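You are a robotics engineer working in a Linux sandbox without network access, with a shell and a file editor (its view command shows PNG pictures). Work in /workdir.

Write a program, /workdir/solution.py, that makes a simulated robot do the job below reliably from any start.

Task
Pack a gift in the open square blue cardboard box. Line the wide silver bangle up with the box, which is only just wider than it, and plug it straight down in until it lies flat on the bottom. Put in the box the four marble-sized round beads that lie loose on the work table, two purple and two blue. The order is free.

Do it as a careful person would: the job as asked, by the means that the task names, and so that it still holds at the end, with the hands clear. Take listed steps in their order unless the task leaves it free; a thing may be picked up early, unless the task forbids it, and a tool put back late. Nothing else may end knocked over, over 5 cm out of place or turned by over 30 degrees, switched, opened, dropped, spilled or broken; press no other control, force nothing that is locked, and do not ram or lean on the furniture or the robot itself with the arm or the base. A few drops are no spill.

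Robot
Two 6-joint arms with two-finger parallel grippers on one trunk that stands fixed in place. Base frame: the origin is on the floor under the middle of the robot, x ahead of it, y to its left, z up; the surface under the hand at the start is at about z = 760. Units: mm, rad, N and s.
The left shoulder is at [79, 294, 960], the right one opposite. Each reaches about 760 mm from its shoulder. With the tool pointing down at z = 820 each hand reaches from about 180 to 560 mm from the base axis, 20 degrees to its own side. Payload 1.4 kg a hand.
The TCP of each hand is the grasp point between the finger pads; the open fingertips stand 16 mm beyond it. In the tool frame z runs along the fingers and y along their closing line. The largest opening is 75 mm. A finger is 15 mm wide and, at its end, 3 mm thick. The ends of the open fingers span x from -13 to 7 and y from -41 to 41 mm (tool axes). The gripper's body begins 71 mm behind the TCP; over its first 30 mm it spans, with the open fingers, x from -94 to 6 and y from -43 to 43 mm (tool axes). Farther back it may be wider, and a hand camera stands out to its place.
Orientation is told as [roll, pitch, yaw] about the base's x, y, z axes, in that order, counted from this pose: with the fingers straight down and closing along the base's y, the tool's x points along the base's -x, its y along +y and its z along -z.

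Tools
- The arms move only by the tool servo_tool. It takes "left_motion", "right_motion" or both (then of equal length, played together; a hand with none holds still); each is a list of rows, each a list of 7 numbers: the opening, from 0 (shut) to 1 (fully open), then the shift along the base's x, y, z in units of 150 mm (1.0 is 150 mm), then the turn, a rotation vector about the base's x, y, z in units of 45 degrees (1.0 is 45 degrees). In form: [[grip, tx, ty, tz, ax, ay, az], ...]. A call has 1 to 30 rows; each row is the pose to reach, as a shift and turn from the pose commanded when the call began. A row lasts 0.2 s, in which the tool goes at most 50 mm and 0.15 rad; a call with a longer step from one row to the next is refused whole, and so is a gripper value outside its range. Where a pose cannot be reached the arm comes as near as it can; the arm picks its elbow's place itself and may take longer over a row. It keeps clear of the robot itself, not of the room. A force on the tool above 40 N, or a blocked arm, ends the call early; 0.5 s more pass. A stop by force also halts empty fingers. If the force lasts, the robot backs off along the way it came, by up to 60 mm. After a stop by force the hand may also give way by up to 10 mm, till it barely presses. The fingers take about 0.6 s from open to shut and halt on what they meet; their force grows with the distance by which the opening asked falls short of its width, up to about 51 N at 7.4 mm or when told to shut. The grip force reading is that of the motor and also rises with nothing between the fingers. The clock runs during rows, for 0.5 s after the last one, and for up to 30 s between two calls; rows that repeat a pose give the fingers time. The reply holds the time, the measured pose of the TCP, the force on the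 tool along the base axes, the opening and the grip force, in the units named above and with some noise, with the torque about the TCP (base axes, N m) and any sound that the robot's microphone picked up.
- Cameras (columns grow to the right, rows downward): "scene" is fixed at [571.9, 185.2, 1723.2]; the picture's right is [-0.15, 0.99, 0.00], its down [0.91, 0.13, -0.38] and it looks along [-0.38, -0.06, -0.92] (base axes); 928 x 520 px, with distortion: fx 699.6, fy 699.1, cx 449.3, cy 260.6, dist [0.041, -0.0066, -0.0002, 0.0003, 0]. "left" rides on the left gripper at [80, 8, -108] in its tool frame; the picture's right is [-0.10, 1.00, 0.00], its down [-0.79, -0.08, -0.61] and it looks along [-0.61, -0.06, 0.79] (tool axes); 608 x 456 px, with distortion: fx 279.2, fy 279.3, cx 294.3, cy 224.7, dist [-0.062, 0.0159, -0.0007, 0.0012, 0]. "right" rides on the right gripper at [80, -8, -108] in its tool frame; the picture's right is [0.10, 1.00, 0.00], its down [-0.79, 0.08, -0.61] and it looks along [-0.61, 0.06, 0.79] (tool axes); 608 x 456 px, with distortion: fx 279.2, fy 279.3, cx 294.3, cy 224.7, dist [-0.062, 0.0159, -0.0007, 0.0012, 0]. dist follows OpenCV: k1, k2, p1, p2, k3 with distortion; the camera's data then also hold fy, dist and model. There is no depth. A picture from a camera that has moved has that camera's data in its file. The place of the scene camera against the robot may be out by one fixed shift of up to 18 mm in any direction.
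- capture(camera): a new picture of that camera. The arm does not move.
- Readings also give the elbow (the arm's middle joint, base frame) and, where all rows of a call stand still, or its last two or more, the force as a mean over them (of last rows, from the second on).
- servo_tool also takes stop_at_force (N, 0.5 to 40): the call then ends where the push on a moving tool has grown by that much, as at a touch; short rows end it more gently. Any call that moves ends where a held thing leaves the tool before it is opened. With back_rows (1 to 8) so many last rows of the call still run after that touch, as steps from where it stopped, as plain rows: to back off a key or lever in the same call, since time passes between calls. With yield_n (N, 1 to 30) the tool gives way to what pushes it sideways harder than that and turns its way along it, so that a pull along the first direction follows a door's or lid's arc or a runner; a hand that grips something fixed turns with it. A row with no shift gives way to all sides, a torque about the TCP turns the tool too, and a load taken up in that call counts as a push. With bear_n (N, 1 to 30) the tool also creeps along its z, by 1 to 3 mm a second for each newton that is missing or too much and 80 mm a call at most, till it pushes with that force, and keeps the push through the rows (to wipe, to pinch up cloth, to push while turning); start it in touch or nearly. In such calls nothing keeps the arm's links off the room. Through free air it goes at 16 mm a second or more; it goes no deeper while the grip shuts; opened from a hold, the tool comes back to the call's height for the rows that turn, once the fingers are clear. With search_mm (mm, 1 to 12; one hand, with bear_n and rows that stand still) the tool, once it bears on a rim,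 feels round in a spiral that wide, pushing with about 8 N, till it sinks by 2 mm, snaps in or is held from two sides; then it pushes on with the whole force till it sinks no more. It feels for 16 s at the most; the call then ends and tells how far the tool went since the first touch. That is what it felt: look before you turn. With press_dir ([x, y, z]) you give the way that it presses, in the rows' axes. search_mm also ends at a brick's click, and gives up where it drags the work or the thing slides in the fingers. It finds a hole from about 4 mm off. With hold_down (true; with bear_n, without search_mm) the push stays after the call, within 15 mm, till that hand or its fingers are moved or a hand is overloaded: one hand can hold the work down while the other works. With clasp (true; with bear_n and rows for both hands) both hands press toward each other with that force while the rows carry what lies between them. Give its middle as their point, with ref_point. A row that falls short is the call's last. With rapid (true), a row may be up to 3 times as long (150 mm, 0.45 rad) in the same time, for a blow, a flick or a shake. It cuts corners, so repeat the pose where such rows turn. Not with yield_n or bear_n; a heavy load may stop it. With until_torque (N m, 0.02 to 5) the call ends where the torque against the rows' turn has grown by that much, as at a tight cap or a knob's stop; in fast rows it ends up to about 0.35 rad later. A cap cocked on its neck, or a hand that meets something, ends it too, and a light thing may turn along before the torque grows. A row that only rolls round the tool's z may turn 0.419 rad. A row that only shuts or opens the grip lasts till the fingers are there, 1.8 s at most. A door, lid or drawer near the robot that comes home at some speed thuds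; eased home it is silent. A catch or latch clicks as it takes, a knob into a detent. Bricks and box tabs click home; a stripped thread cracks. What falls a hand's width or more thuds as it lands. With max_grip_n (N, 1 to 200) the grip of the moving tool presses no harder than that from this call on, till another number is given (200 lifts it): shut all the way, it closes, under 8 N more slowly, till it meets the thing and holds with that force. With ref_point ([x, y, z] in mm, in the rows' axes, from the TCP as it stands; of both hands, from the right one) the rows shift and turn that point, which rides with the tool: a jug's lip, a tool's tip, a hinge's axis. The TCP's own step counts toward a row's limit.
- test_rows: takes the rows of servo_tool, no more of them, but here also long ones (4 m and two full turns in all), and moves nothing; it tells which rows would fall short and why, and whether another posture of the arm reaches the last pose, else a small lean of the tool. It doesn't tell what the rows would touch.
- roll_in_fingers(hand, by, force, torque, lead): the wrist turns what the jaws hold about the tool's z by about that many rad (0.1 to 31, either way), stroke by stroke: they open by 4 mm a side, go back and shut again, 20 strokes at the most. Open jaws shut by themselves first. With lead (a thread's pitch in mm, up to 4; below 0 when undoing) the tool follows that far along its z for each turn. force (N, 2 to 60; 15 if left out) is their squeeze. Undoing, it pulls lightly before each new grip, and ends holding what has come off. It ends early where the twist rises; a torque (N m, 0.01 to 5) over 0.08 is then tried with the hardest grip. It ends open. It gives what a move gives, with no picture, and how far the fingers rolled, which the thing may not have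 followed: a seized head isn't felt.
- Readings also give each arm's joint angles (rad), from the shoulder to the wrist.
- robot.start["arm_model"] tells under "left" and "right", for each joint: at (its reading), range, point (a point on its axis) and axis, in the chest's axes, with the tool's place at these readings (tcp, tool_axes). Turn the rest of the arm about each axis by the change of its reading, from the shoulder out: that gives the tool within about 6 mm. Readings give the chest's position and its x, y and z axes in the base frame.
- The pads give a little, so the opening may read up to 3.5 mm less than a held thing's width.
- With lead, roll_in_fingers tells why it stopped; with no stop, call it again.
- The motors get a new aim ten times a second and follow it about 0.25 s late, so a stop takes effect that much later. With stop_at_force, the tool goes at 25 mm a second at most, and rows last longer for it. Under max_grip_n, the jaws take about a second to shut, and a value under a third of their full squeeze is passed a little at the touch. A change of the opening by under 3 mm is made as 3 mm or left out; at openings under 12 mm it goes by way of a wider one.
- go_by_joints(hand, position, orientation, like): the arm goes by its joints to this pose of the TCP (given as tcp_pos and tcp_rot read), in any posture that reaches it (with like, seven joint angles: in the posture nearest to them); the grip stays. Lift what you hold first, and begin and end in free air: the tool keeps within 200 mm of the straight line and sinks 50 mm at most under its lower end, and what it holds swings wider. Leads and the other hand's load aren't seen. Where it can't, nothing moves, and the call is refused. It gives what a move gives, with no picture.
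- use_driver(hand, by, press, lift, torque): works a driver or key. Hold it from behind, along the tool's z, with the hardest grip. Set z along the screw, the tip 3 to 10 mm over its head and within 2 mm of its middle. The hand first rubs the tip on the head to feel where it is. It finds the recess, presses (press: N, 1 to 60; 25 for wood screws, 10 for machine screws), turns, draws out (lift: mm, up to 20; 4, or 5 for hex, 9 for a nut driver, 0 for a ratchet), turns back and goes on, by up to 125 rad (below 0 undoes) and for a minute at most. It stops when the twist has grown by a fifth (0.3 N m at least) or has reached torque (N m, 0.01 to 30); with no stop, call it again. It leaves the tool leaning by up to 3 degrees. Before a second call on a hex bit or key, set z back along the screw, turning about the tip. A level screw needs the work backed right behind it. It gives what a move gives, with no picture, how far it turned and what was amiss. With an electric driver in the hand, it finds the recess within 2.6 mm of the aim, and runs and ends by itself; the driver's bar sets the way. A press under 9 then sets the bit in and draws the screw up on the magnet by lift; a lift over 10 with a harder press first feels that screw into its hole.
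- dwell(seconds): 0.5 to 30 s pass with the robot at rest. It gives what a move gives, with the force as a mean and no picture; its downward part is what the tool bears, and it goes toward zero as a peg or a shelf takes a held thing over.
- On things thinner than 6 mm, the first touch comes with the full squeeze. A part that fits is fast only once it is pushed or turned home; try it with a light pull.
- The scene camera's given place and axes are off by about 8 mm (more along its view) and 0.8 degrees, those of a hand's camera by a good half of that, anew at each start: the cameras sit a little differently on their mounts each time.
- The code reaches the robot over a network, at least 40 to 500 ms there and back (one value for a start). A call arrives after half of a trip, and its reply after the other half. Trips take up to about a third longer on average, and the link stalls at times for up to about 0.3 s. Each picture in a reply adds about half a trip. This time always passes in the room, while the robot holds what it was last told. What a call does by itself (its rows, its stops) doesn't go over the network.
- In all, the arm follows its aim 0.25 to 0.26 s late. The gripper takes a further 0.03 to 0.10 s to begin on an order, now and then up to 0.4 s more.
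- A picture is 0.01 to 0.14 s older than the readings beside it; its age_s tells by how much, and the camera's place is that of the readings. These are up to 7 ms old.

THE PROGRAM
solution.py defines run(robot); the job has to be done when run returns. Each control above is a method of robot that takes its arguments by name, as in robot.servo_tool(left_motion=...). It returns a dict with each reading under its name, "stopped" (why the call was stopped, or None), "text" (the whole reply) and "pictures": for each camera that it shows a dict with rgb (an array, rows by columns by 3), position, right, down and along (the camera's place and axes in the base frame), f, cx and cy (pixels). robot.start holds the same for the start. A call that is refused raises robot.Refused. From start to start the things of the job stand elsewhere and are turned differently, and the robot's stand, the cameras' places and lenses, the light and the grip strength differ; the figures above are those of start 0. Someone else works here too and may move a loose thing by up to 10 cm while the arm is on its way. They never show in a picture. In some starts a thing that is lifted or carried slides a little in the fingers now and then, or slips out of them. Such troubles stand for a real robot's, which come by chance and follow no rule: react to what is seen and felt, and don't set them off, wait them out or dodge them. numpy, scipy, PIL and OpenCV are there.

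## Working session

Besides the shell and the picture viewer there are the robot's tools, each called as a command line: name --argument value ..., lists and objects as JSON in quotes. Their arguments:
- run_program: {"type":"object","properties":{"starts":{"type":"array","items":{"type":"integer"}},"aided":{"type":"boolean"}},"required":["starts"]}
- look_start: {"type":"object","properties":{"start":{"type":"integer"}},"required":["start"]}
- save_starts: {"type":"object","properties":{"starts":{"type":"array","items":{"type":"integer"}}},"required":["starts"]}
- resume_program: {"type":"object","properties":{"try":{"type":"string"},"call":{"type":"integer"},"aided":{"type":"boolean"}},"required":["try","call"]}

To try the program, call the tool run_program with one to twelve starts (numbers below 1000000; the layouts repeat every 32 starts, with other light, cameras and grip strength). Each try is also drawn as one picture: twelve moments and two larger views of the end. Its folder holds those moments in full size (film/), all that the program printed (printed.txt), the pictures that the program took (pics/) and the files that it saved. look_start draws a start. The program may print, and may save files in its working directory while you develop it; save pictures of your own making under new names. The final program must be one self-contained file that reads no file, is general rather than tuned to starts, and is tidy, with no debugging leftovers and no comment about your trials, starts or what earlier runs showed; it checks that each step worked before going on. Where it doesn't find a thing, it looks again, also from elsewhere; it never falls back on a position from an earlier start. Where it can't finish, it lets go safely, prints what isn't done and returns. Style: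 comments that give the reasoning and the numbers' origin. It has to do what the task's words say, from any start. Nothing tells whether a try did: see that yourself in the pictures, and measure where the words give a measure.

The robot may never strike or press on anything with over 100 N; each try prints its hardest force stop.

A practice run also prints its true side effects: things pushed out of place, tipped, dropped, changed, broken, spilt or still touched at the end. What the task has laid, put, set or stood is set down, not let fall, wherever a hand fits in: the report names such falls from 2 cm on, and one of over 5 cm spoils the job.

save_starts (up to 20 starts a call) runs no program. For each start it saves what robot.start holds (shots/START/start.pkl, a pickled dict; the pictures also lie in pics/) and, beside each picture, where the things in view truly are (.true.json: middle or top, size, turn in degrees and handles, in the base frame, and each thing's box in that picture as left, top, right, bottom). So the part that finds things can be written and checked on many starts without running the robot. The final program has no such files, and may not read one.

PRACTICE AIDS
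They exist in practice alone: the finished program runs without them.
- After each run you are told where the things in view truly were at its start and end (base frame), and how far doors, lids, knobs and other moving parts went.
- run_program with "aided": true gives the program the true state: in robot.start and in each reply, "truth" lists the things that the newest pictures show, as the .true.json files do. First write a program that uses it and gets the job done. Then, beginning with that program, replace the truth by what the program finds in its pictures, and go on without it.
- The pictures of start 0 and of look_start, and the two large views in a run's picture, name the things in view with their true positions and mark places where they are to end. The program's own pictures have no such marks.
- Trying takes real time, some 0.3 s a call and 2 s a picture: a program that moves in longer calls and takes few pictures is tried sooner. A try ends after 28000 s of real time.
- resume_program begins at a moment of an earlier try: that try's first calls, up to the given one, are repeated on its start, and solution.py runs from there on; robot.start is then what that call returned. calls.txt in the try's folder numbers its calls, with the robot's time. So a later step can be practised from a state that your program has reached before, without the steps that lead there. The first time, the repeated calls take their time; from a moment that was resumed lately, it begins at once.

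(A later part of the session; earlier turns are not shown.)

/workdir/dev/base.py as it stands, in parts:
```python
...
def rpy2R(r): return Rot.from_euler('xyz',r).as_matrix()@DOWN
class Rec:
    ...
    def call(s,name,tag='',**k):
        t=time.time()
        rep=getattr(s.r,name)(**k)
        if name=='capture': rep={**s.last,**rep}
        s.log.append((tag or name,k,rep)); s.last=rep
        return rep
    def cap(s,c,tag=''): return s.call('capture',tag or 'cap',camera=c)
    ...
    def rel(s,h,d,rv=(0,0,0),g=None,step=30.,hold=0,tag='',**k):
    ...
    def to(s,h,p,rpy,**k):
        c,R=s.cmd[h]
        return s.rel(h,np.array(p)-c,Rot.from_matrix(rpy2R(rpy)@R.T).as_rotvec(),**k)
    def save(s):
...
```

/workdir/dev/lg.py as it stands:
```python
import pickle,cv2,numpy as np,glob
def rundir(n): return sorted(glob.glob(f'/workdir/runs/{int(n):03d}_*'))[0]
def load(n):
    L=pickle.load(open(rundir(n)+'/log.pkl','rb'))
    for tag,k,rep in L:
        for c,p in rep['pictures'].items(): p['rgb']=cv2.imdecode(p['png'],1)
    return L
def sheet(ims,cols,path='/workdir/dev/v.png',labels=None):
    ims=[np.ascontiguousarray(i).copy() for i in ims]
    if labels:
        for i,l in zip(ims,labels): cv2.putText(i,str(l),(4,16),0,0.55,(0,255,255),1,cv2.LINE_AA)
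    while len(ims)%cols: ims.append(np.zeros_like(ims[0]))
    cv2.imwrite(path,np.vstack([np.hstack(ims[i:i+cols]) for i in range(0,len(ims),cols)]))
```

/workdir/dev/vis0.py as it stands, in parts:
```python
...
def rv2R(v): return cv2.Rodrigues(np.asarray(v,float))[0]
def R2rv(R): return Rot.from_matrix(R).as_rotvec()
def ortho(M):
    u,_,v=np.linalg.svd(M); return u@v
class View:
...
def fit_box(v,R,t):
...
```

```bash
cd /workdir/dev; cat > kin0.py <<'E'
import numpy as np
from vis0 import rv2R,R2rv,ortho
class Kin:
    def __init__(s,start,h):
        m=start['arm_model'][h]; J=[i for i,a in enumerate(m['axis']) if np.linalg.norm(a)>0.5]; s.J=J
        o=np.array(start['chest position']); A=ortho(np.array(start['chest axes']).T)
        s.at=np.array(m['at'])[J]; s.rng=np.array(m['range'])[J]
        s.pt=np.array(m['point'])[J]@A.T+o; ax=np.array(m['axis'])[J]@A.T; s.ax=ax/np.linalg.norm(ax,axis=1)[:,None]
        s.tcp=A@m['tcp']+o; s.R=A@ortho(np.array(m['tool_axes']).T)
    def fk(s,q,jac=False):
        R=np.eye(3); t=np.zeros(3); ax=[];pt=[]
        for a,p,d in zip(s.ax,s.pt,q-s.at):
            ax.append(R@a); pt.append(R@p+t)
            Q=rv2R(a*d); t=t+R@(p-Q@p); R=R@Q
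        p=R@s.tcp+t
        if not jac: return p,R@s.R
        ax=np.array(ax); return p,R@s.R,np.vstack([np.cross(ax,p-np.array(pt)).T,ax.T])
    def ik(s,p,R,q):
        q=q.copy(); W=np.array([1,1,1,200,200,200.])
        for i in range(60):
            pp,RR,J=s.fk(q,True); e=np.r_[p-pp,R2rv(R@RR.T)]*W; J=J*W[:,None]
            if np.abs(e).max()<0.01: break
            d=np.linalg.solve(J.T@J+np.eye(6)*25,J.T@e); d*=min(1,0.3/np.abs(d).max())
            q=np.clip(q+d,s.rng[:,0],s.rng[:,1])
        return q,np.abs(e).max()
E
cat > a2.py <<'E'
from lg import *; from kin0 import *; from base import rpy2R
import sys
np.set_printoptions(precision=1,suppress=True,linewidth=200)
L=load(sys.argv[1]); h=sys.argv[2]; st=L[0][2]; K=Kin(st,h)
p=np.array(st[h+'_tcp_pos']); R=rpy2R(st[h+'_tcp_rot']); qc=np.array(st[h+'_joint angles'])[K.J]
for i,(tag,k,rep) in enumerate(L):
    if h+'_motion' not in k: continue
    r=np.array(k[h+'_motion'][-1]); p=p+r[1:4]*150; R=rv2R(r[4:]*np.pi/4)@R
    q=np.array(rep[h+'_joint angles'])[K.J]; pp,RR=K.fk(q)
    q0=qc; qc,e=K.ik(p,R,qc); qm,_=K.ik(np.array(rep[h+'_tcp_pos']),rpy2R(rep[h+'_tcp_rot']),q)
    print(i,tag[:5].ljust(5),'fk',pp-rep[h+'_tcp_pos'],'move',' '.join('%6.0f'%x for x in (qc-q0)*1000),' lag',' '.join('%5.1f'%x for x in (qm-qc)*1000))
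    if rep['stopped']: break
E
python3 a2.py 3 left; python3 a2.py 2 left
```

```text
2 box   fk [ 0.2 -0.6  0.2] move    -15    476   -370   -100      7    -12  lag   4.3  -8.8   4.9   2.5  -2.7   2.3
4 box   fk [ 0.2 -0.5  0.1] move      0     42    132   -174      0     -0  lag   3.7  -5.5 -14.1   9.2  -4.7   1.7
6 box   fk [-0.2 -0.1  0.2] move     -0     48     64   -112     -0      0  lag   4.3   1.1 -28.1  16.6  -4.7   2.3
8 g     fk [-0.1 -0.1  0.1] move      0      0      0      0      0      0  lag   4.4   0.7 -27.6  16.6  -4.7   2.4
10 g     fk [-0.1 -0.1  0.1] move      0      0      0      0      0      0  lag   4.4   0.7 -27.6  16.6  -4.7   2.4
12 g     fk [-0.1 -0.1  0.1] move      0      0      0      0      0      0  lag   4.4   0.7 -27.6  16.6  -4.7   2.4
14 g     fk [-0.1 -0.1  0.1] move      0      0      0      0      0      0  lag   4.4   0.7 -27.6  16.6  -4.7   2.4
16 g     fk [-0.1 -0.1  0.1] move      0      0      0      0      0      0  lag   4.4   0.7 -27.6  16.6  -4.7   2.4
18 boxr  fk [-0.2 -0.6  0.3] move    -44   -129     31     98      0    556  lag   2.8  18.8 -11.8  -1.0  -2.2  -9.3
20 boxr  fk [0.1 0.  0.7] move    103     93   -155     63     -0  -1097  lag  -3.7  -4.3  -1.6  -1.1   0.6   4.3
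22 boxr  fk [ 0.2 -0.2  0.4] move      3   -263    410   -405    153    583  lag  -5.2  11.8  -4.0   4.3  -3.3  -1.3
24 boxr  fk [ 0.2 -0.5  0.2] move   -107    562   -856    826   -279   -104  lag   3.3 -20.2  23.3 -14.8   3.5  -0.2
26 boxr  fk [-0.   0.6 -0. ] move    141   -148    216   -174    375    179  lag  -4.6  19.4 -10.5   7.8 -11.0  -3.7
28 boxr  fk [-0.3  0.3 -0.3] move   -201   -274    469   -476   -529   -206  lag   4.2  12.4  -3.3   4.3   7.6   4.6
30 ring  fk [-0.1  0.4 -0.1] move   -176    -23    -79    215    278   -192  lag   4.7  18.7  -1.3   0.7  -5.9   7.7
32 ring  fk [-0.  -0.2  0.2] move      0     49     88   -137      0      0  lag   1.0 -10.4 -11.8   8.6  -6.4   4.0
34 ring  fk [-0.   0.3 -0. ] move     -0     49     48    -97     -0      0  lag   2.5  -6.0 -13.2  11.0  -5.4   5.5
37 servo fk [ 0.4 -0.2  0.6] move      0    -98   -136    234      0     -0  lag   0.2  10.7   4.8  -0.5  -6.2   4.1
38 bead  fk [ 0.6 -0.4  0.2] move   -409   -153    232    -79     -0   -409  lag   5.3   3.7   7.1   1.8  -1.5   8.3
40 bead  fk [ 0.4 -0.1  0.3] move     -0     59     84   -143     -0     -0  lag   5.0 -11.2  -7.0   7.9  -0.0   7.0
42 bead  fk [ 0.4 -0.   0.4] move      0     57     47   -104      0     -0  lag   1.3 -15.7  -0.4   8.8   0.5   3.3
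44 free  fk [-0.6  0.1 -0.1] move     25    162   -275    113      0     25  lag  -7.1 -17.2  12.4  -4.3   0.3  -7.1
46 touch fk [ 0.4 -0.2  0.3] move      0    110     53   -163      0      0  lag  -4.2 -44.1 -19.8  54.7   0.3  -4.2
2 a     fk [ 0.1 -0.5  0. ] move    229    192     56   -248     -7    231  lag  -2.0 -15.3   0.3   4.4   3.5  -7.0
4 g.5   fk [0.5 0.  0.3] move      0      0      0      0      0      0  lag  -2.4 -13.1  -1.5   4.8   3.1  -2.4
5 g0    fk [0.5 0.  0.3] move      0      0      0      0      0      0  lag  -2.8 -11.4  -3.5   6.9   2.1  -2.8
6 g1    fk [0.5 0.  0.3] move      0      0      0      0      0      0  lag  -2.8 -11.4  -3.5   6.9   2.1  -2.8
7 small fk [ 0.5 -0.1  0.2] move     -3      7     -9      3      0     -3  lag  -1.1 -11.8   7.8   2.4   3.2   0.9
8 small fk [-0.1 -0.   0.3] move     -3      7     -9      3     -0     -3  lag   0.5 -10.9   5.4   1.1   2.4   2.5
9 small fk [-0.2  0.  -0. ] move     -3      7    -10      3     -0     -3  lag   1.3 -12.1  10.8  -3.1   2.4   1.2
10 small fk [ 0.1  0.3 -0.4] move     -3      7    -10      3     -0     -3  lag   2.6 -12.9  11.7  -5.9   1.6   2.6
11 small fk [ 0.4 -0.2  0.1] move      3     -7     10     -3     -0      3  lag   1.6  -7.7   3.4  -4.6   2.6   1.6
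12 small fk [ 0.5 -0.3  0.2] move      3     -7     10     -3     -0      3  lag  -0.9   0.1  -2.3   0.5   3.2  -0.9
13 small fk [ 0.1 -0.5  0.3] move      3     -7      9     -3     -0      3  lag  -3.1   4.1   1.3  -2.3   1.7  -5.1
14 small fk [0.3 0.1 0.2] move      3     -7      9     -3     -0      3  lag  -3.7  10.0  -0.9   0.3   2.8  -5.7
15 small fk [0.4 0.2 0.3] move     -5     -4      5     -2      0     -5  lag  -0.3  11.7  -3.6   1.4   2.8  -0.4
16 small fk [0.3 0.1 0.1] move     -5     -4      5     -2      0     -5  lag   2.2  12.3  -4.4   1.6   2.8   2.2
17 small fk [ 0.1 -0.6  0.3] move     -5     -4      5     -1      0     -5  lag   1.8  11.3  -5.5   3.6   2.8   1.7
18 small fk [ 0.1 -0.1  0.1] move     -5     -3      5     -1      0     -5  lag   3.8   9.6  -2.1   2.0   2.9   3.7
19 small fk [-0.1 -0.2  0.1] move      5      3     -5      1     -0      5  lag   0.2   6.2   2.7   0.6   2.9   0.2
20 small fk [ 0.3 -0.2  0.4] move      5      4     -5      1      0      5  lag  -1.6   3.0   8.5  -2.0   2.9  -5.6
21 small fk [ 0.4 -0.1  0.4] move      5      4     -5      2     -0      5  lag  -5.0  -0.8  13.9  -3.6   2.9  -9.0
22 small fk [ 0.3 -0.   0.3] move      5      4     -5      2     -0      5  lag  -5.9  -4.7  14.3  -4.5   3.0  -8.9
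23 small fk [0.4 0.1 0.1] move     -0     -2     -6      7      0     -0  lag  -5.6  -3.4  10.5  -5.7   2.6  -8.6
24 small fk [ 0.2 -0.3  0.2] move     -0     -2     -6      7     -0     -0  lag  -6.6  -1.7  11.7  -8.7   2.6  -9.6
25 small fk [ 0.1 -0.   0.2] move     -0     -2     -6      7     -0      0  lag  -6.5   0.9  11.3  -9.0   1.7  -9.5
26 small fk [ 0.5 -0.1  0.3] move     -0     -2     -6      7     -0      0  lag  -4.2   1.6  15.0  -9.7   2.0  -8.2
27 small fk [ 0.1  0.  -0. ] move      0      2      6     -7      0     -0  lag  -3.7  -0.4   9.6  -4.2   3.0  -7.7
28 small fk [0.3 0.  0.2] move     -0      2      6     -7     -0      0  lag  -3.7  -1.0   3.6   2.4   2.9  -5.7
29 small fk [ 0.2 -0.3  0.2] move     -0      2      6     -7     -0      0  lag  -4.5  -2.6  -2.1   3.0   3.2  -6.5
30 small fk [ 0.1 -0.1  0.3] move     -0      2      6     -7     -0      0  lag  -3.2  -4.5  -2.2   2.3   2.4  -5.2
```

```bash
cd /workdir; cat > dev/e3.py <<'E'
def run(robot):
    s=Rec(robot)
    try:
        s.to('left',[380,90,860],[0,0,0],g=0.0)
        s.to('right',[380,-90,930],[0,0,0],g=1.0)
        s.to('right',[380,-70,900],[0,-0.6,1.57]); s.cap('right','side')
        s.rel('left',[0,0,0],g=1.0); s.cap('right','side')
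        s.to('left',[380,90,860],[0,0,-1.57],g=1.0); s.cap('right','side')
        s.rel('left',[0,0,0],g=0.0); s.cap('right','side')
        s.to('left',[380,90,860],[0,0,1.57],g=0.3); s.cap('right','side')
        s.to('right',[300,-300,950],[0,0,0])
        s.to('left',[380,90,850],[0,0,0],g=1.0)
        h='left'
        rep=s.call('go_by_joints',hand=h,position=[400,130,850],orientation=[0,-0.2,0]); print(rep['text'])
        s.cmd[h]=(np.array([400,130,850.]),rpy2R([0,-0.2,0]))
        K=Kin(robot.start,h); q,_=K.ik(*s.cmd[h],np.array(rep[h+'_joint angles'])[K.J])
        for j in range(6):
            for n,d in enumerate([15]*3+[-10]*9+[10]*6+[-15]):
                q[j]+=d/1000*(0.5 if j==0 else 1)
                p,R=K.fk(q); c,C=s.cmd[h]
                s.rel(h,p-c,R2rv(R@C.T),tag=f'j{j}')
                s.log[-1][2]['q']=q.copy()
                if n in(2,5,11,14,17): s.cap(h,f'j{j}')
    finally:
        s.save()
E
(cat dev/base.py dev/vis0.py; grep -v vis0 dev/kin0.py; cat dev/e3.py) > solution.py
```

```text
(no output)
```

run_program --starts '[1]' --aided true

```text
start 1: the program ran to its end; ended at 146 s after 159 calls; force stops 0; side effects: none; picture: runs/004_start1/film.png
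truly, at the start (base frame, mm): silver bangle middle [380.0, 260.0, 769.0], turned 3.0 degrees; gift box middle [414.0, 48.0, 773.0], turned -94.0 degrees; large amethyst bead middle [313.0, -301.0, 768.0], turned 20.0 degrees; large amethyst bead middle [266.0, 387.0, 768.0], turned 56.0 degrees; large lapis bead middle [296.0, -238.0, 768.0], turned -101.0 degrees; large lapis bead middle [287.0, -132.0, 768.0], turned -18.0 degrees; round pendant blank middle [566.0, -82.0, 761.0], turned -90.0 degrees; peacock pendant middle [588.0, -3.0, 766.0], turned -90.0 degrees; chain-nose pliers middle [580.0, 97.0, 764.0], turned -90.0 degrees; round-nose pliers handle middle [589.0, -265.0, 764.0], turned to -0.0 degrees (shut 17.0, open 0.0); stone bead link middle [609.0, -18.0, 764.0], turned -90.0 degrees; wire-wrapped silk bead middle [626.0, -44.0, 765.0], turned -91.0 degrees; stone bead link middle [609.0, 13.0, 764.0], turned 90.0 degrees; stone bead link middle [639.0, -68.0, 764.0], turned 174.0 degrees; round-nose pliers middle [613.0, -292.0, 764.0], turned 28.0 degrees; howlite bead middle [560.0, -355.0, 764.0], turned 4.0 degrees
truly, at the end (base frame, mm): silver bangle middle [380.0, 260.0, 769.0], turned 3.0 degrees; gift box middle [339.0, 24.0, 773.0], turned -94.0 degrees; large amethyst bead middle [313.0, -301.0, 768.0], turned 20.0 degrees; large amethyst bead middle [266.0, 387.0, 768.0], turned 56.0 degrees; large lapis bead middle [296.0, -238.0, 768.0], turned -101.0 degrees; large lapis bead middle [287.0, -132.0, 768.0], turned -18.0 degrees; chain-nose pliers middle [580.0, 97.0, 764.0], turned -90.0 degrees; chain-nose pliers handle middle [616.0, 105.0, 764.0], turned to -0.0 degrees (shut 17.0, open 0.0); peacock pendant middle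 [588.0, -3.0, 766.0], turned -90.0 degrees; stone bead link middle [609.0, 13.0, 764.0], turned 90.0 degrees; wire-wrapped silk bead middle [633.0, 34.0, 765.0], turned -128.0 degrees; stone bead link middle [653.0, 50.0, 764.0], turned 45.0 degrees; round pendant blank middle [566.0, -82.0, 761.0], turned -90.0 degrees; flat-nose pliers middle [607.0, 323.0, 764.0], turned -18.0 degrees; wire-wrapped silk bead middle [694.0, 60.0, 765.0], turned -79.0 degrees; small clear bag middle [675.0, -1.0, 761.0]
truly, parts that move: round-nose pliers handle turns from 17 (shut) to 0 (open) degrees: -0 at the start, -0 to -0 on the way, -0 at the end; chain-nose pliers handle turns from 17 (shut) to 0 (open) degrees: -0 at the start, -0 to -0 on the way, -0 at the end
1.1 132.3 850. ] err [-0.6  0.  -0.2] rot [-0.1  0.3 -0. ] F [0.2, 0.2, 0.5] w 74.9 0.0  []
j4         t=126.4 l cmd [400. 130. 850.] err [ 0.2  1.1 -0.2] rot [ 0.4 -0.1 -0. ] F [3.2, -1.1, 0.1] w 74.9 0.0  []
j5         t=127.3 l cmd [400.  129.3 850. ] err [-0.5  1.  -0.2] rot [ 0.3  0.1 -0.7] F [1.5, -0.9, -0.1] w 74.9 0.1  []
j5         t=128.2 l cmd [400.  128.7 850. ] err [ 0.2  0.5 -0.4] rot [ 0.1 -0.1 -0.4] F [1.8, -0.5, 1.0] w 74.9 0.0  []
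j5         t=129.1 l cmd [400. 128. 850.] err [-0.   1.2 -0.2] rot [ 0.2  0.1 -0.4] F [4.5, -2.2, -0.7] w 74.9 0.1  []
j5         t=130.3 l cmd [400.  128.5 850. ] err [-0.5 -0.1 -0.1] rot [0.1 0.1 0. ] F [0.0, -0.7, -0.8] w 74.9 0.1  []
j5         t=131.3 l cmd [400.  128.9 850. ] err [-0.6 -0.4 -0.1] rot [0.  0.1 0.3] F [-0.7, -0.8, 0.5] w 74.9 0.1  []
j5         t=132.2 l cmd [400.  129.3 850. ] err [-0.3  0.1 -0.2] rot [0.  0.1 0.2] F [0.3, -0.3, 0.4] w 74.9 0.0  []
j5         t=133.5 l cmd [400.  129.8 850. ] err [-0.1  0.  -0.2] rot [-0.1  0.1  0.5] F [-1.1, 0.6, -0.9] w 74.9 0.0  []
j5         t=134.4 l cmd [400.  130.2 850. ] err [-0.1  0.1 -0.3] rot [-0.1  0.1  0.6] F [-2.8, 0.9, 0.3] w 74.9 0.1  []
j5         t=135.3 l cmd [400.  130.7 850. ] err [-0.4 -0.7 -0.2] rot [-0.1  0.1  0.5] F [-0.5, 0.3, -0.1] w 74.9 0.0  []
j5         t=136.2 l cmd [400.  131.1 850. ] err [-0.4 -0.4 -0.2] rot [-0.   0.1  0.4] F [0.0, 0.7, -0.5] w 74.9 0.1  []
j5         t=137.2 l cmd [400.  131.5 850. ] err [-0.2  0.2 -0.1] rot [-0.   0.1  0.6] F [1.2, -0.8, -0.6] w 74.9 0.0  []
j5         t=138.1 l cmd [400. 132. 850.] err [-0.1  0.4 -0.2] rot [-0.   0.   0.3] F [-4.0, 1.8, -0.2] w 74.9 0.0  []
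j5         t=139.3 l cmd [400.  131.5 850. ] err [-0.3  0.4 -0.1] rot [ 0.2  0.  -0.1] F [-0.2, 1.0, -0.5] w 74.9 0.0  []
j5         t=140.3 l cmd [400.  131.1 850. ] err [-1.5  0.1 -0.6] rot [ 0.2  0.2 -0.4] F [-3.1, 2.5, -0.2] w 74.9 0.1  []
j5         t=141.2 l cmd [400.  130.7 850. ] err [-1.   0.9 -0.5] rot [ 0.1  0.2 -0.3] F [-0.2, -0.3, -0.5] w 74.9 0.0  []
j5         t=142.6 l cmd [400.  130.2 850. ] err [-0.9  1.1 -0.5] rot [ 0.1  0.3 -0.3] F [0.0, -0.7, 0.1] w 74.9 0.0  []
j5         t=143.5 l cmd [400.  129.8 850. ] err [-1.   0.8 -0.5] rot [ 0.1  0.2 -0.3] F [2.5, -0.7, 0.0] w 74.9 0.0  []
j5         t=144.4 l cmd [400.  129.3 850. ] err [-1.1  0.6 -0.5] rot [ 0.1  0.3 -0.2] F [1.9, -1.5, 0.4] w 74.9 0.0  []
j5         t=145.6 l cmd [400. 130. 850.] err [-1.1 -0.4 -0.4] rot [0.1 0.2 0.2] F [1.2, -1.1, 0.2] w 74.9 0.1  []
```

```bash
cd /workdir/dev; python3 - <<'E'
from lg import *; from kin0 import *; from base import rpy2R
np.set_printoptions(precision=1,suppress=True,linewidth=200)
L=load(4)
P=[r['pictures']['right']['rgb'][:,:,::-1] for t,k,r in L if t=='side']
sheet([np.clip((p/255.)**0.6*255,0,255).astype(np.uint8) for p in P],3)
K=Kin(L[0][2],'left')
for j in range(6):
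    R=[r for t,k,r in L if t==f'j{j}' and 'left_motion' in k]
    Q=np.array([np.array(r['left_joint angles'])[K.J]-r['q'] for r in R])*1000
    print('joint',j)
    for m in range(6):
        if m==j or m in (1,2): print('  ',m,' '.join('%4.0f'%x for x in Q[:,m]))
E
```

```text
joint 0
   0   -0   -1   -1    2    5    7    7    7    6    4    4    4   -1   -1   -2   -2   -2   -2    0
   1   11   11   11   11   11   11   11    9   11   11    8    9    8    8    8    8    8    8    8
   2   -8   -6   -4   -4   -6   -6   -6   -2   -2   -2    3    1    3    3    3    3    3    3    3
joint 1
   1   -6   -8  -13   -3    7   12   15   18   14   15   16   18    6   -2  -12  -14  -13  -14    1
   2    3    3    3    3    3    3    3   -1   -1   -1    1    1    1    1   -1    1    1    3    3
joint 2
   1    1   -1   -1    1    1   -1   -1   -1    1    1    1    1    1    1    1    1    1    1    1
   2   -7   -4   -4    1   -1    4    3    6    4    5   -1    6   -2   -5   -8   -4   -9    0    3
joint 3
   1   -1   -1    1    1    1    1    1    1    1    1    1    1    1    1    1    1    1    1    1
   2    5    5    3    3    1   -8   -6   -6   -6   -6   -6   -6   -6   -4   -2   -1   -1   -1    3
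   3  -12  -13   -5    3    8   16    9   10   10    9    9    8    2   -5   -3   -9   -4   -8   -4
joint 4
   1    1    1   -1    1    1    1    1    1    1    1    1    1    1    1   -1    1    1    1   -1
   2    3    3    3    3    3    3    3    1    1    1    1    1    1    1    1    1   -1    1    1
   4   -8   -6   -8    0    1    4    7    7    6    9    9    8    0   -6   -8   -4   -8   -4    7
joint 5
   1    1    1   -1    1    1    1    1    1    1    1    1    1    1    1    1    1   -1   -1   -1
   2    1    1    1    1    1    1    1    1    1    1    1    1    1    1    3    3    3    3    3
   5  -12   -8   -7    3    7    2    8   10   11    7    8    6   -2   -5   -5   -6   -6   -3    6
```

View /workdir/dev/v.png

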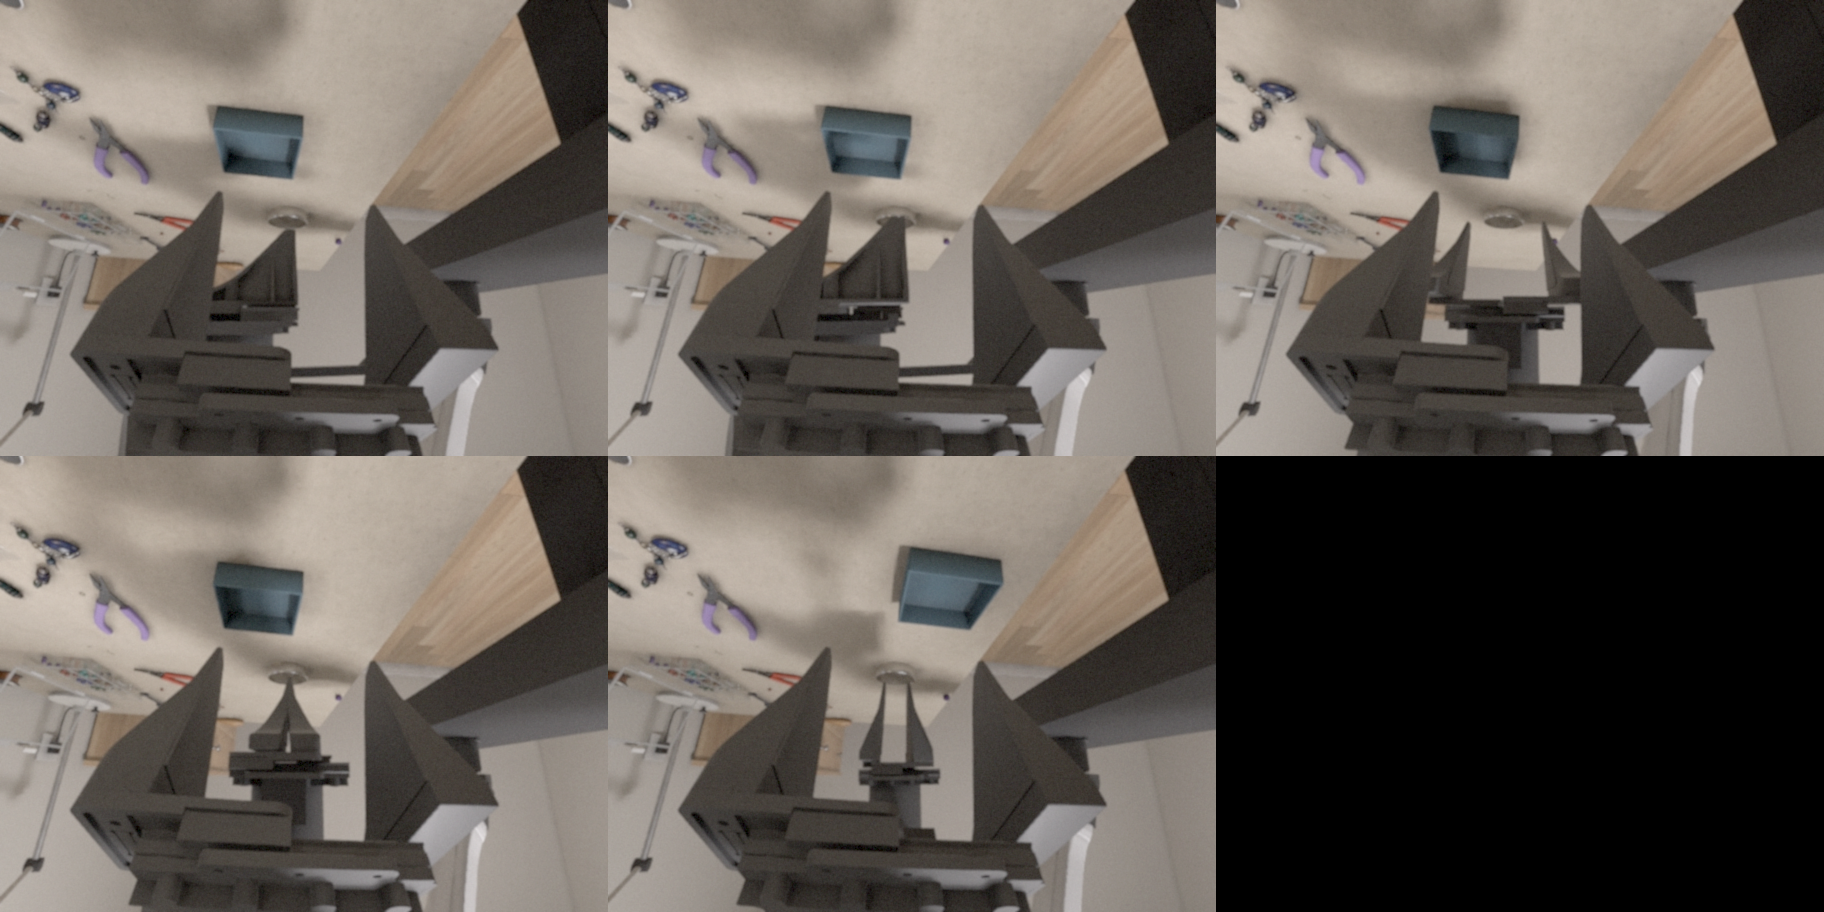

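```bash
cd /workdir/dev; python3 - <<'E'
from lg import *; from kin0 import *; from base import rpy2R
L=load(4)
S=[r for t,k,r in L if t=='side']
out=[]
for r,plane in ((S[1],'y'),(S[2],'x'),(S[4],'x')):
    v=View(r['pictures']['right']); p=np.array(r['left_tcp_pos']); R=rpy2R(r['left_tcp_rot'])
    a=np.arange(-70,70,0.25); z=np.arange(-90,40,0.25); A,Z=np.meshgrid(a,z)
    P=np.stack([A,0*A-r['left_width']/2,Z],-1) if plane=='y' else np.stack([0*A,A,Z],-1)
    uv=v.pix(((P.reshape(-1,3)@R.T+p)-v.pos)@v.R).reshape(*A.shape,2).astype(np.float32)
    im=cv2.remap(v.rgb,uv[...,0],uv[...,1],cv2.INTER_CUBIC)[:,:,::-1]
    im=np.clip((im/255.)**0.5*280,0,255).astype(np.uint8).copy()
    for x in range(0,im.shape[1],40): 
        for y in range(0,im.shape[0],40): cv2.circle(im,(x,y),1,(0,0,255),-1)
    cv2.circle(im,(280,360),4,(0,255,0),1)
    out.append(im)
sheet(out,3)
E
```

```text
Traceback (most recent call last):
  File "<stdin>", line 6, in <module>
NameError: name 'View' is not defined
```

View /workdir/dev/v.png

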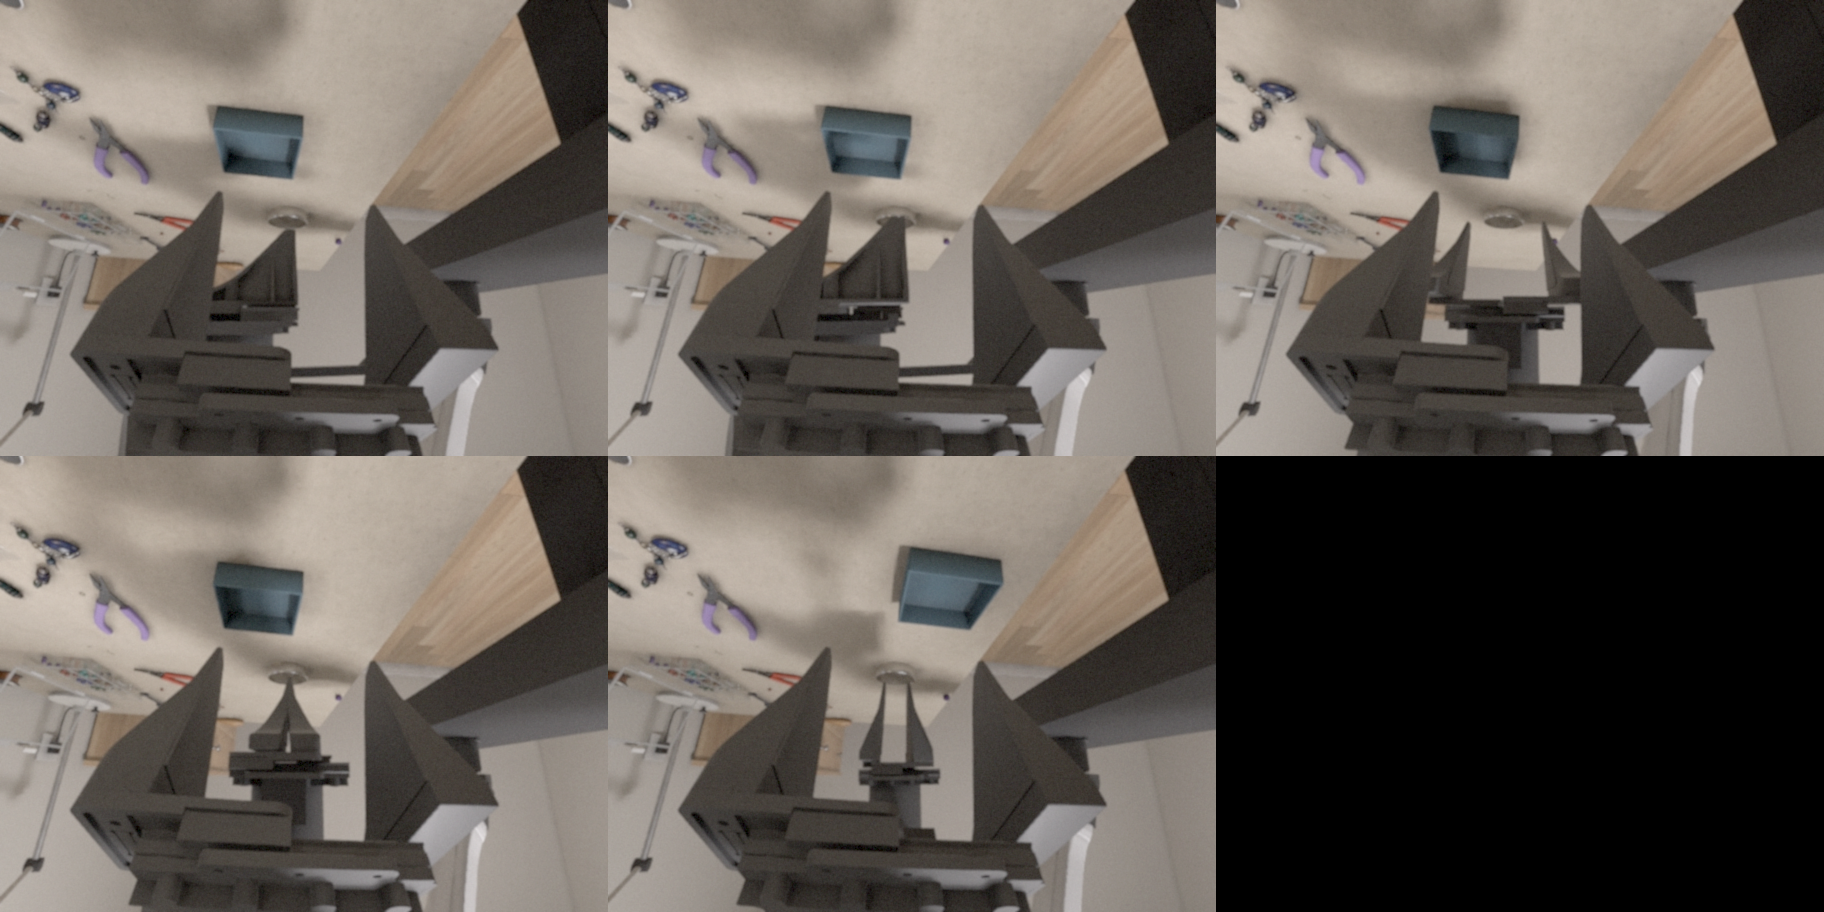

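```bash
cd /workdir/dev; python3 - <<'E'
from lg import *; from vis0 import *; from base import rpy2R
L=load(4)
S=[r for t,k,r in L if t=='side']
out=[]
for r,plane in ((S[1],'y'),(S[2],'x'),(S[4],'x')):
    v=View(r['pictures']['right']); p=np.array(r['left_tcp_pos']); R=rpy2R(r['left_tcp_rot'])
    a=np.arange(-70,70,0.25); z=np.arange(-90,40,0.25); A,Z=np.meshgrid(a,z)
    P=np.stack([A,0*A-r['left_width']/2,Z],-1) if plane=='y' else np.stack([0*A,A,Z],-1)
    uv=v.pix(((P.reshape(-1,3)@R.T+p)-v.pos)@v.R).reshape(*A.shape,2).astype(np.float32)
    im=cv2.remap(v.rgb,uv[...,0],uv[...,1],cv2.INTER_CUBIC)[:,:,::-1]
    im=np.clip((im/255.)**0.5*280,0,255).astype(np.uint8).copy()
    for x in range(0,im.shape[1],40): 
        for y in range(0,im.shape[0],40): cv2.circle(im,(x,y),1,(0,0,255),-1)
    cv2.circle(im,(280,360),4,(0,255,0),1)
    out.append(im)
sheet(out,3,'/workdir/dev/v3.png')
E
```

```text
(no output)
```

View /workdir/dev/v3.png

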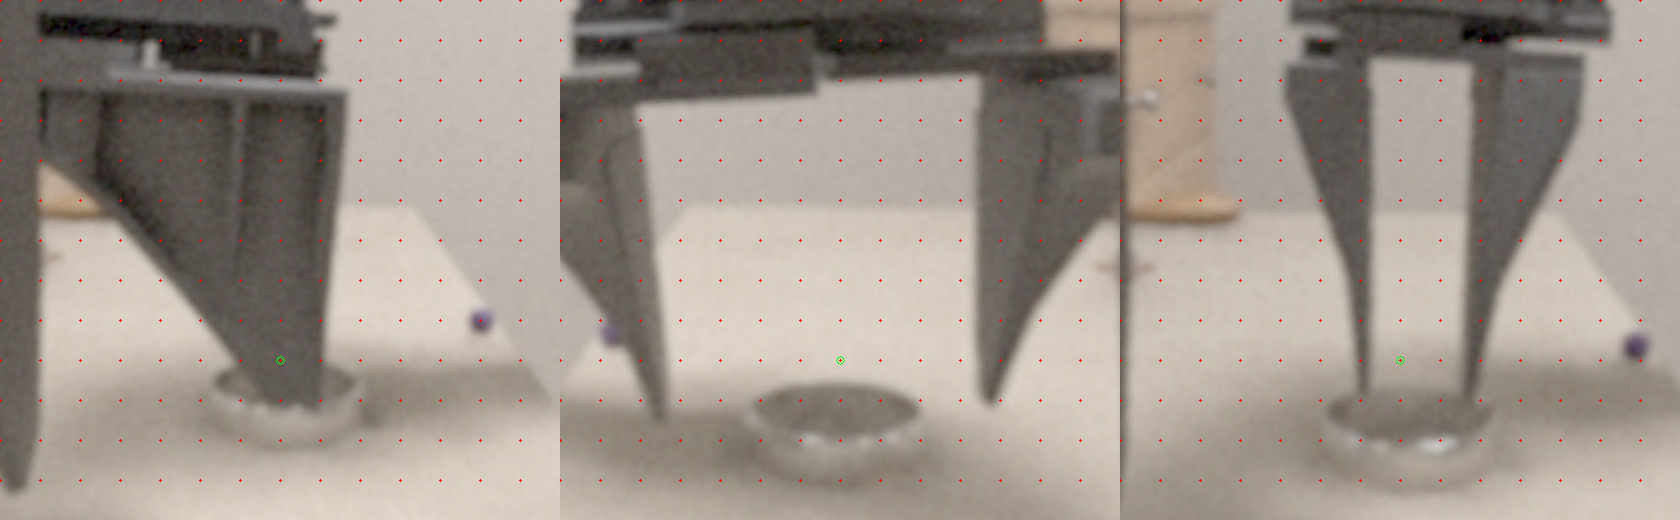

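```bash
cd /workdir/dev; python3 - <<'E'
from lg import *; from vis0 import *; from base import rpy2R
np.set_printoptions(precision=2,suppress=True,linewidth=200)
L=load(4)
Rb=rv2R([0,0,np.radians(-94)]); pb=np.array([339,24,760.])
ims=[]
for i,(tag,k,rep) in enumerate(L):
    h='left'
    if h not in rep['pictures'] or i==0: continue
    v=View(rep['pictures'][h])
    R=v.R.T@Rb; t=v.R.T@(pb-v.pos)
    R,t,n,e=fit_box(v,R,t)
    Rc=Rb@R.T; pc=pb-Rc@t
    tcp=np.array(rep[h+'_tcp_pos']); Rt=rpy2R(rep[h+'_tcp_rot'])
    tcp_true=pc+Rc@v.R.T@(tcp-v.pos)
    print(i,tag,tcp,'n',n,'e %.2f'%e,'drot',np.degrees(R2rv(Rc@v.R.T)),'box in read frame',v.pos+v.R@t-pb)
E
```

```text
19 j0 [395.9 121.9 847.2] n 125 e 0.07 drot [-2.03 -4.25 -1.15] box in read frame [-3.22  7.23 -0.15]
23 j0 [397.5 124.9 847.3] n 120 e 0.08 drot [-2.28 -4.06 -1.63] box in read frame [-1.83  8.68  0.12]
30 j0 [401.1 137.7 846.6] n 107 e 0.09 drot [-2.02 -4.36 -1.41] box in read frame [-2.02  7.22  0.61]
34 j0 [399.9 134.7 846.4] n 111 e 0.11 drot [-2.04 -4.47 -1.17] box in read frame [-3.02  6.14  0.26]
38 j0 [396.9 129.2 846.3] n 116 e 0.07 drot [-1.75 -4.49 -1.  ] box in read frame [-2.79  6.17 -0.5 ]
43 j1 [395.6 131.6 837.6] n 110 e 0.09 drot [-1.97 -4.42 -1.47] box in read frame [-0.96  7.14 -0.24]
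47 j1 [395.8 131.7 839.8] n 112 e 0.08 drot [-1.84 -4.49 -1.35] box in read frame [-0.89  7.28  0.21]
54 j1 [402.5 128.3 860. ] n 123 e 0.08 drot [-2.38 -4.14 -1.51] box in read frame [-3.12  7.87  0.21]
58 j1 [402.6 128.7 859.7] n 125 e 0.09 drot [-2.14 -4.47 -1.3 ] box in read frame [-3.43  7.76 -0.11]
62 j1 [399.6 130.2 849.1] n 115 e 0.08 drot [-2.05 -4.37 -1.44] box in read frame [-2.55  7.8   0.08]
67 j2 [387.3 135.7 840.7] n 116 e 0.08 drot [-2.04 -4.56 -1.15] box in read frame [-2.13  7.64 -0.43]
71 j2 [393.5 133.4 846. ] n 116 e 0.09 drot [-1.14 -4.83 -0.86] box in read frame [-1.53  6.97 -0.91]
78 j2 [410.8 124.7 858.8] n 130 e 0.09 drot [-2.15 -4.37 -1.31] box in read frame [-3.03  7.5   0.94]
82 j2 [406.6 126.6 855.5] n 124 e 0.08 drot [-1.7  -4.71 -1.1 ] box in read frame [-2.65  7.28  0.12]
86 j2 [395.1 131.6 846.2] n 114 e 0.08 drot [-1.35 -4.83 -0.89] box in read frame [-1.83  6.9  -0.82]
91 j3 [389.9 134.4 849.1] n 112 e 0.08 drot [-1.38 -4.86 -0.79] box in read frame [-2.51  6.91 -0.89]
95 j3 [395.2 132.5 851.5] n 112 e 0.07 drot [-1.33 -4.8  -0.94] box in read frame [-1.92  6.98 -0.97]
102 j3 [409.2 124.6 851.7] n 124 e 0.08 drot [-2.37 -4.2  -1.39] box in read frame [-3.28  7.49  0.6 ]
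106 j3 [404.3 126.8 850.8] n 122 e 0.09 drot [-2.11 -4.35 -1.26] box in read frame [-2.93  7.15 -0.02]
110 j3 [398.3 130.3 850. ] n 117 e 0.07 drot [-1.63 -4.57 -1.17] box in read frame [-2.45  7.19 -0.4 ]
115 j4 [402.2 135.8 849.4] n 108 e 0.09 drot [-1.95 -4.4  -1.29] box in read frame [-2.07  7.52 -0.08]
119 j4 [400.6 133.  849.4] n 112 e 0.08 drot [-2.26 -4.34 -1.5 ] box in read frame [-2.66  7.32  0.36]
126 j4 [396.1 124.7 849.6] n 123 e 0.07 drot [-2.3  -4.37 -1.34] box in read frame [-3.16  7.36  0.47]
130 j4 [397.7 126.7 849.8] n 122 e 0.07 drot [-2.08 -4.37 -1.37] box in read frame [-2.42  7.83 -0.12]
134 j4 [400.5 132.3 849.8] n 114 e 0.08 drot [-1.8  -4.48 -1.23] box in read frame [-1.88  7.57 -0.14]
139 j5 [400.  129.2 849.8] n 121 e 0.07 drot [-1.81 -4.42 -1.33] box in read frame [-2.17  7.23  0.2 ]
143 j5 [399.7 129.4 849.8] n 118 e 0.07 drot [-2.51 -4.03 -1.62] box in read frame [-2.79  7.69  0.91]
150 j5 [399.9 132.4 849.8] n 117 e 0.08 drot [-2.01 -4.47 -1.22] box in read frame [-2.56  7.21  0.1 ]
154 j5 [399.  131.6 849.5] n 111 e 0.08 drot [-1.78 -4.58 -1.26] box in read frame [-2.12  7.06 -0.47]
158 j5 [398.9 129.9 849.5] n 117 e 0.08 drot [-1.83 -4.52 -1.25] box in read frame [-2.43  6.96  0.17]
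```

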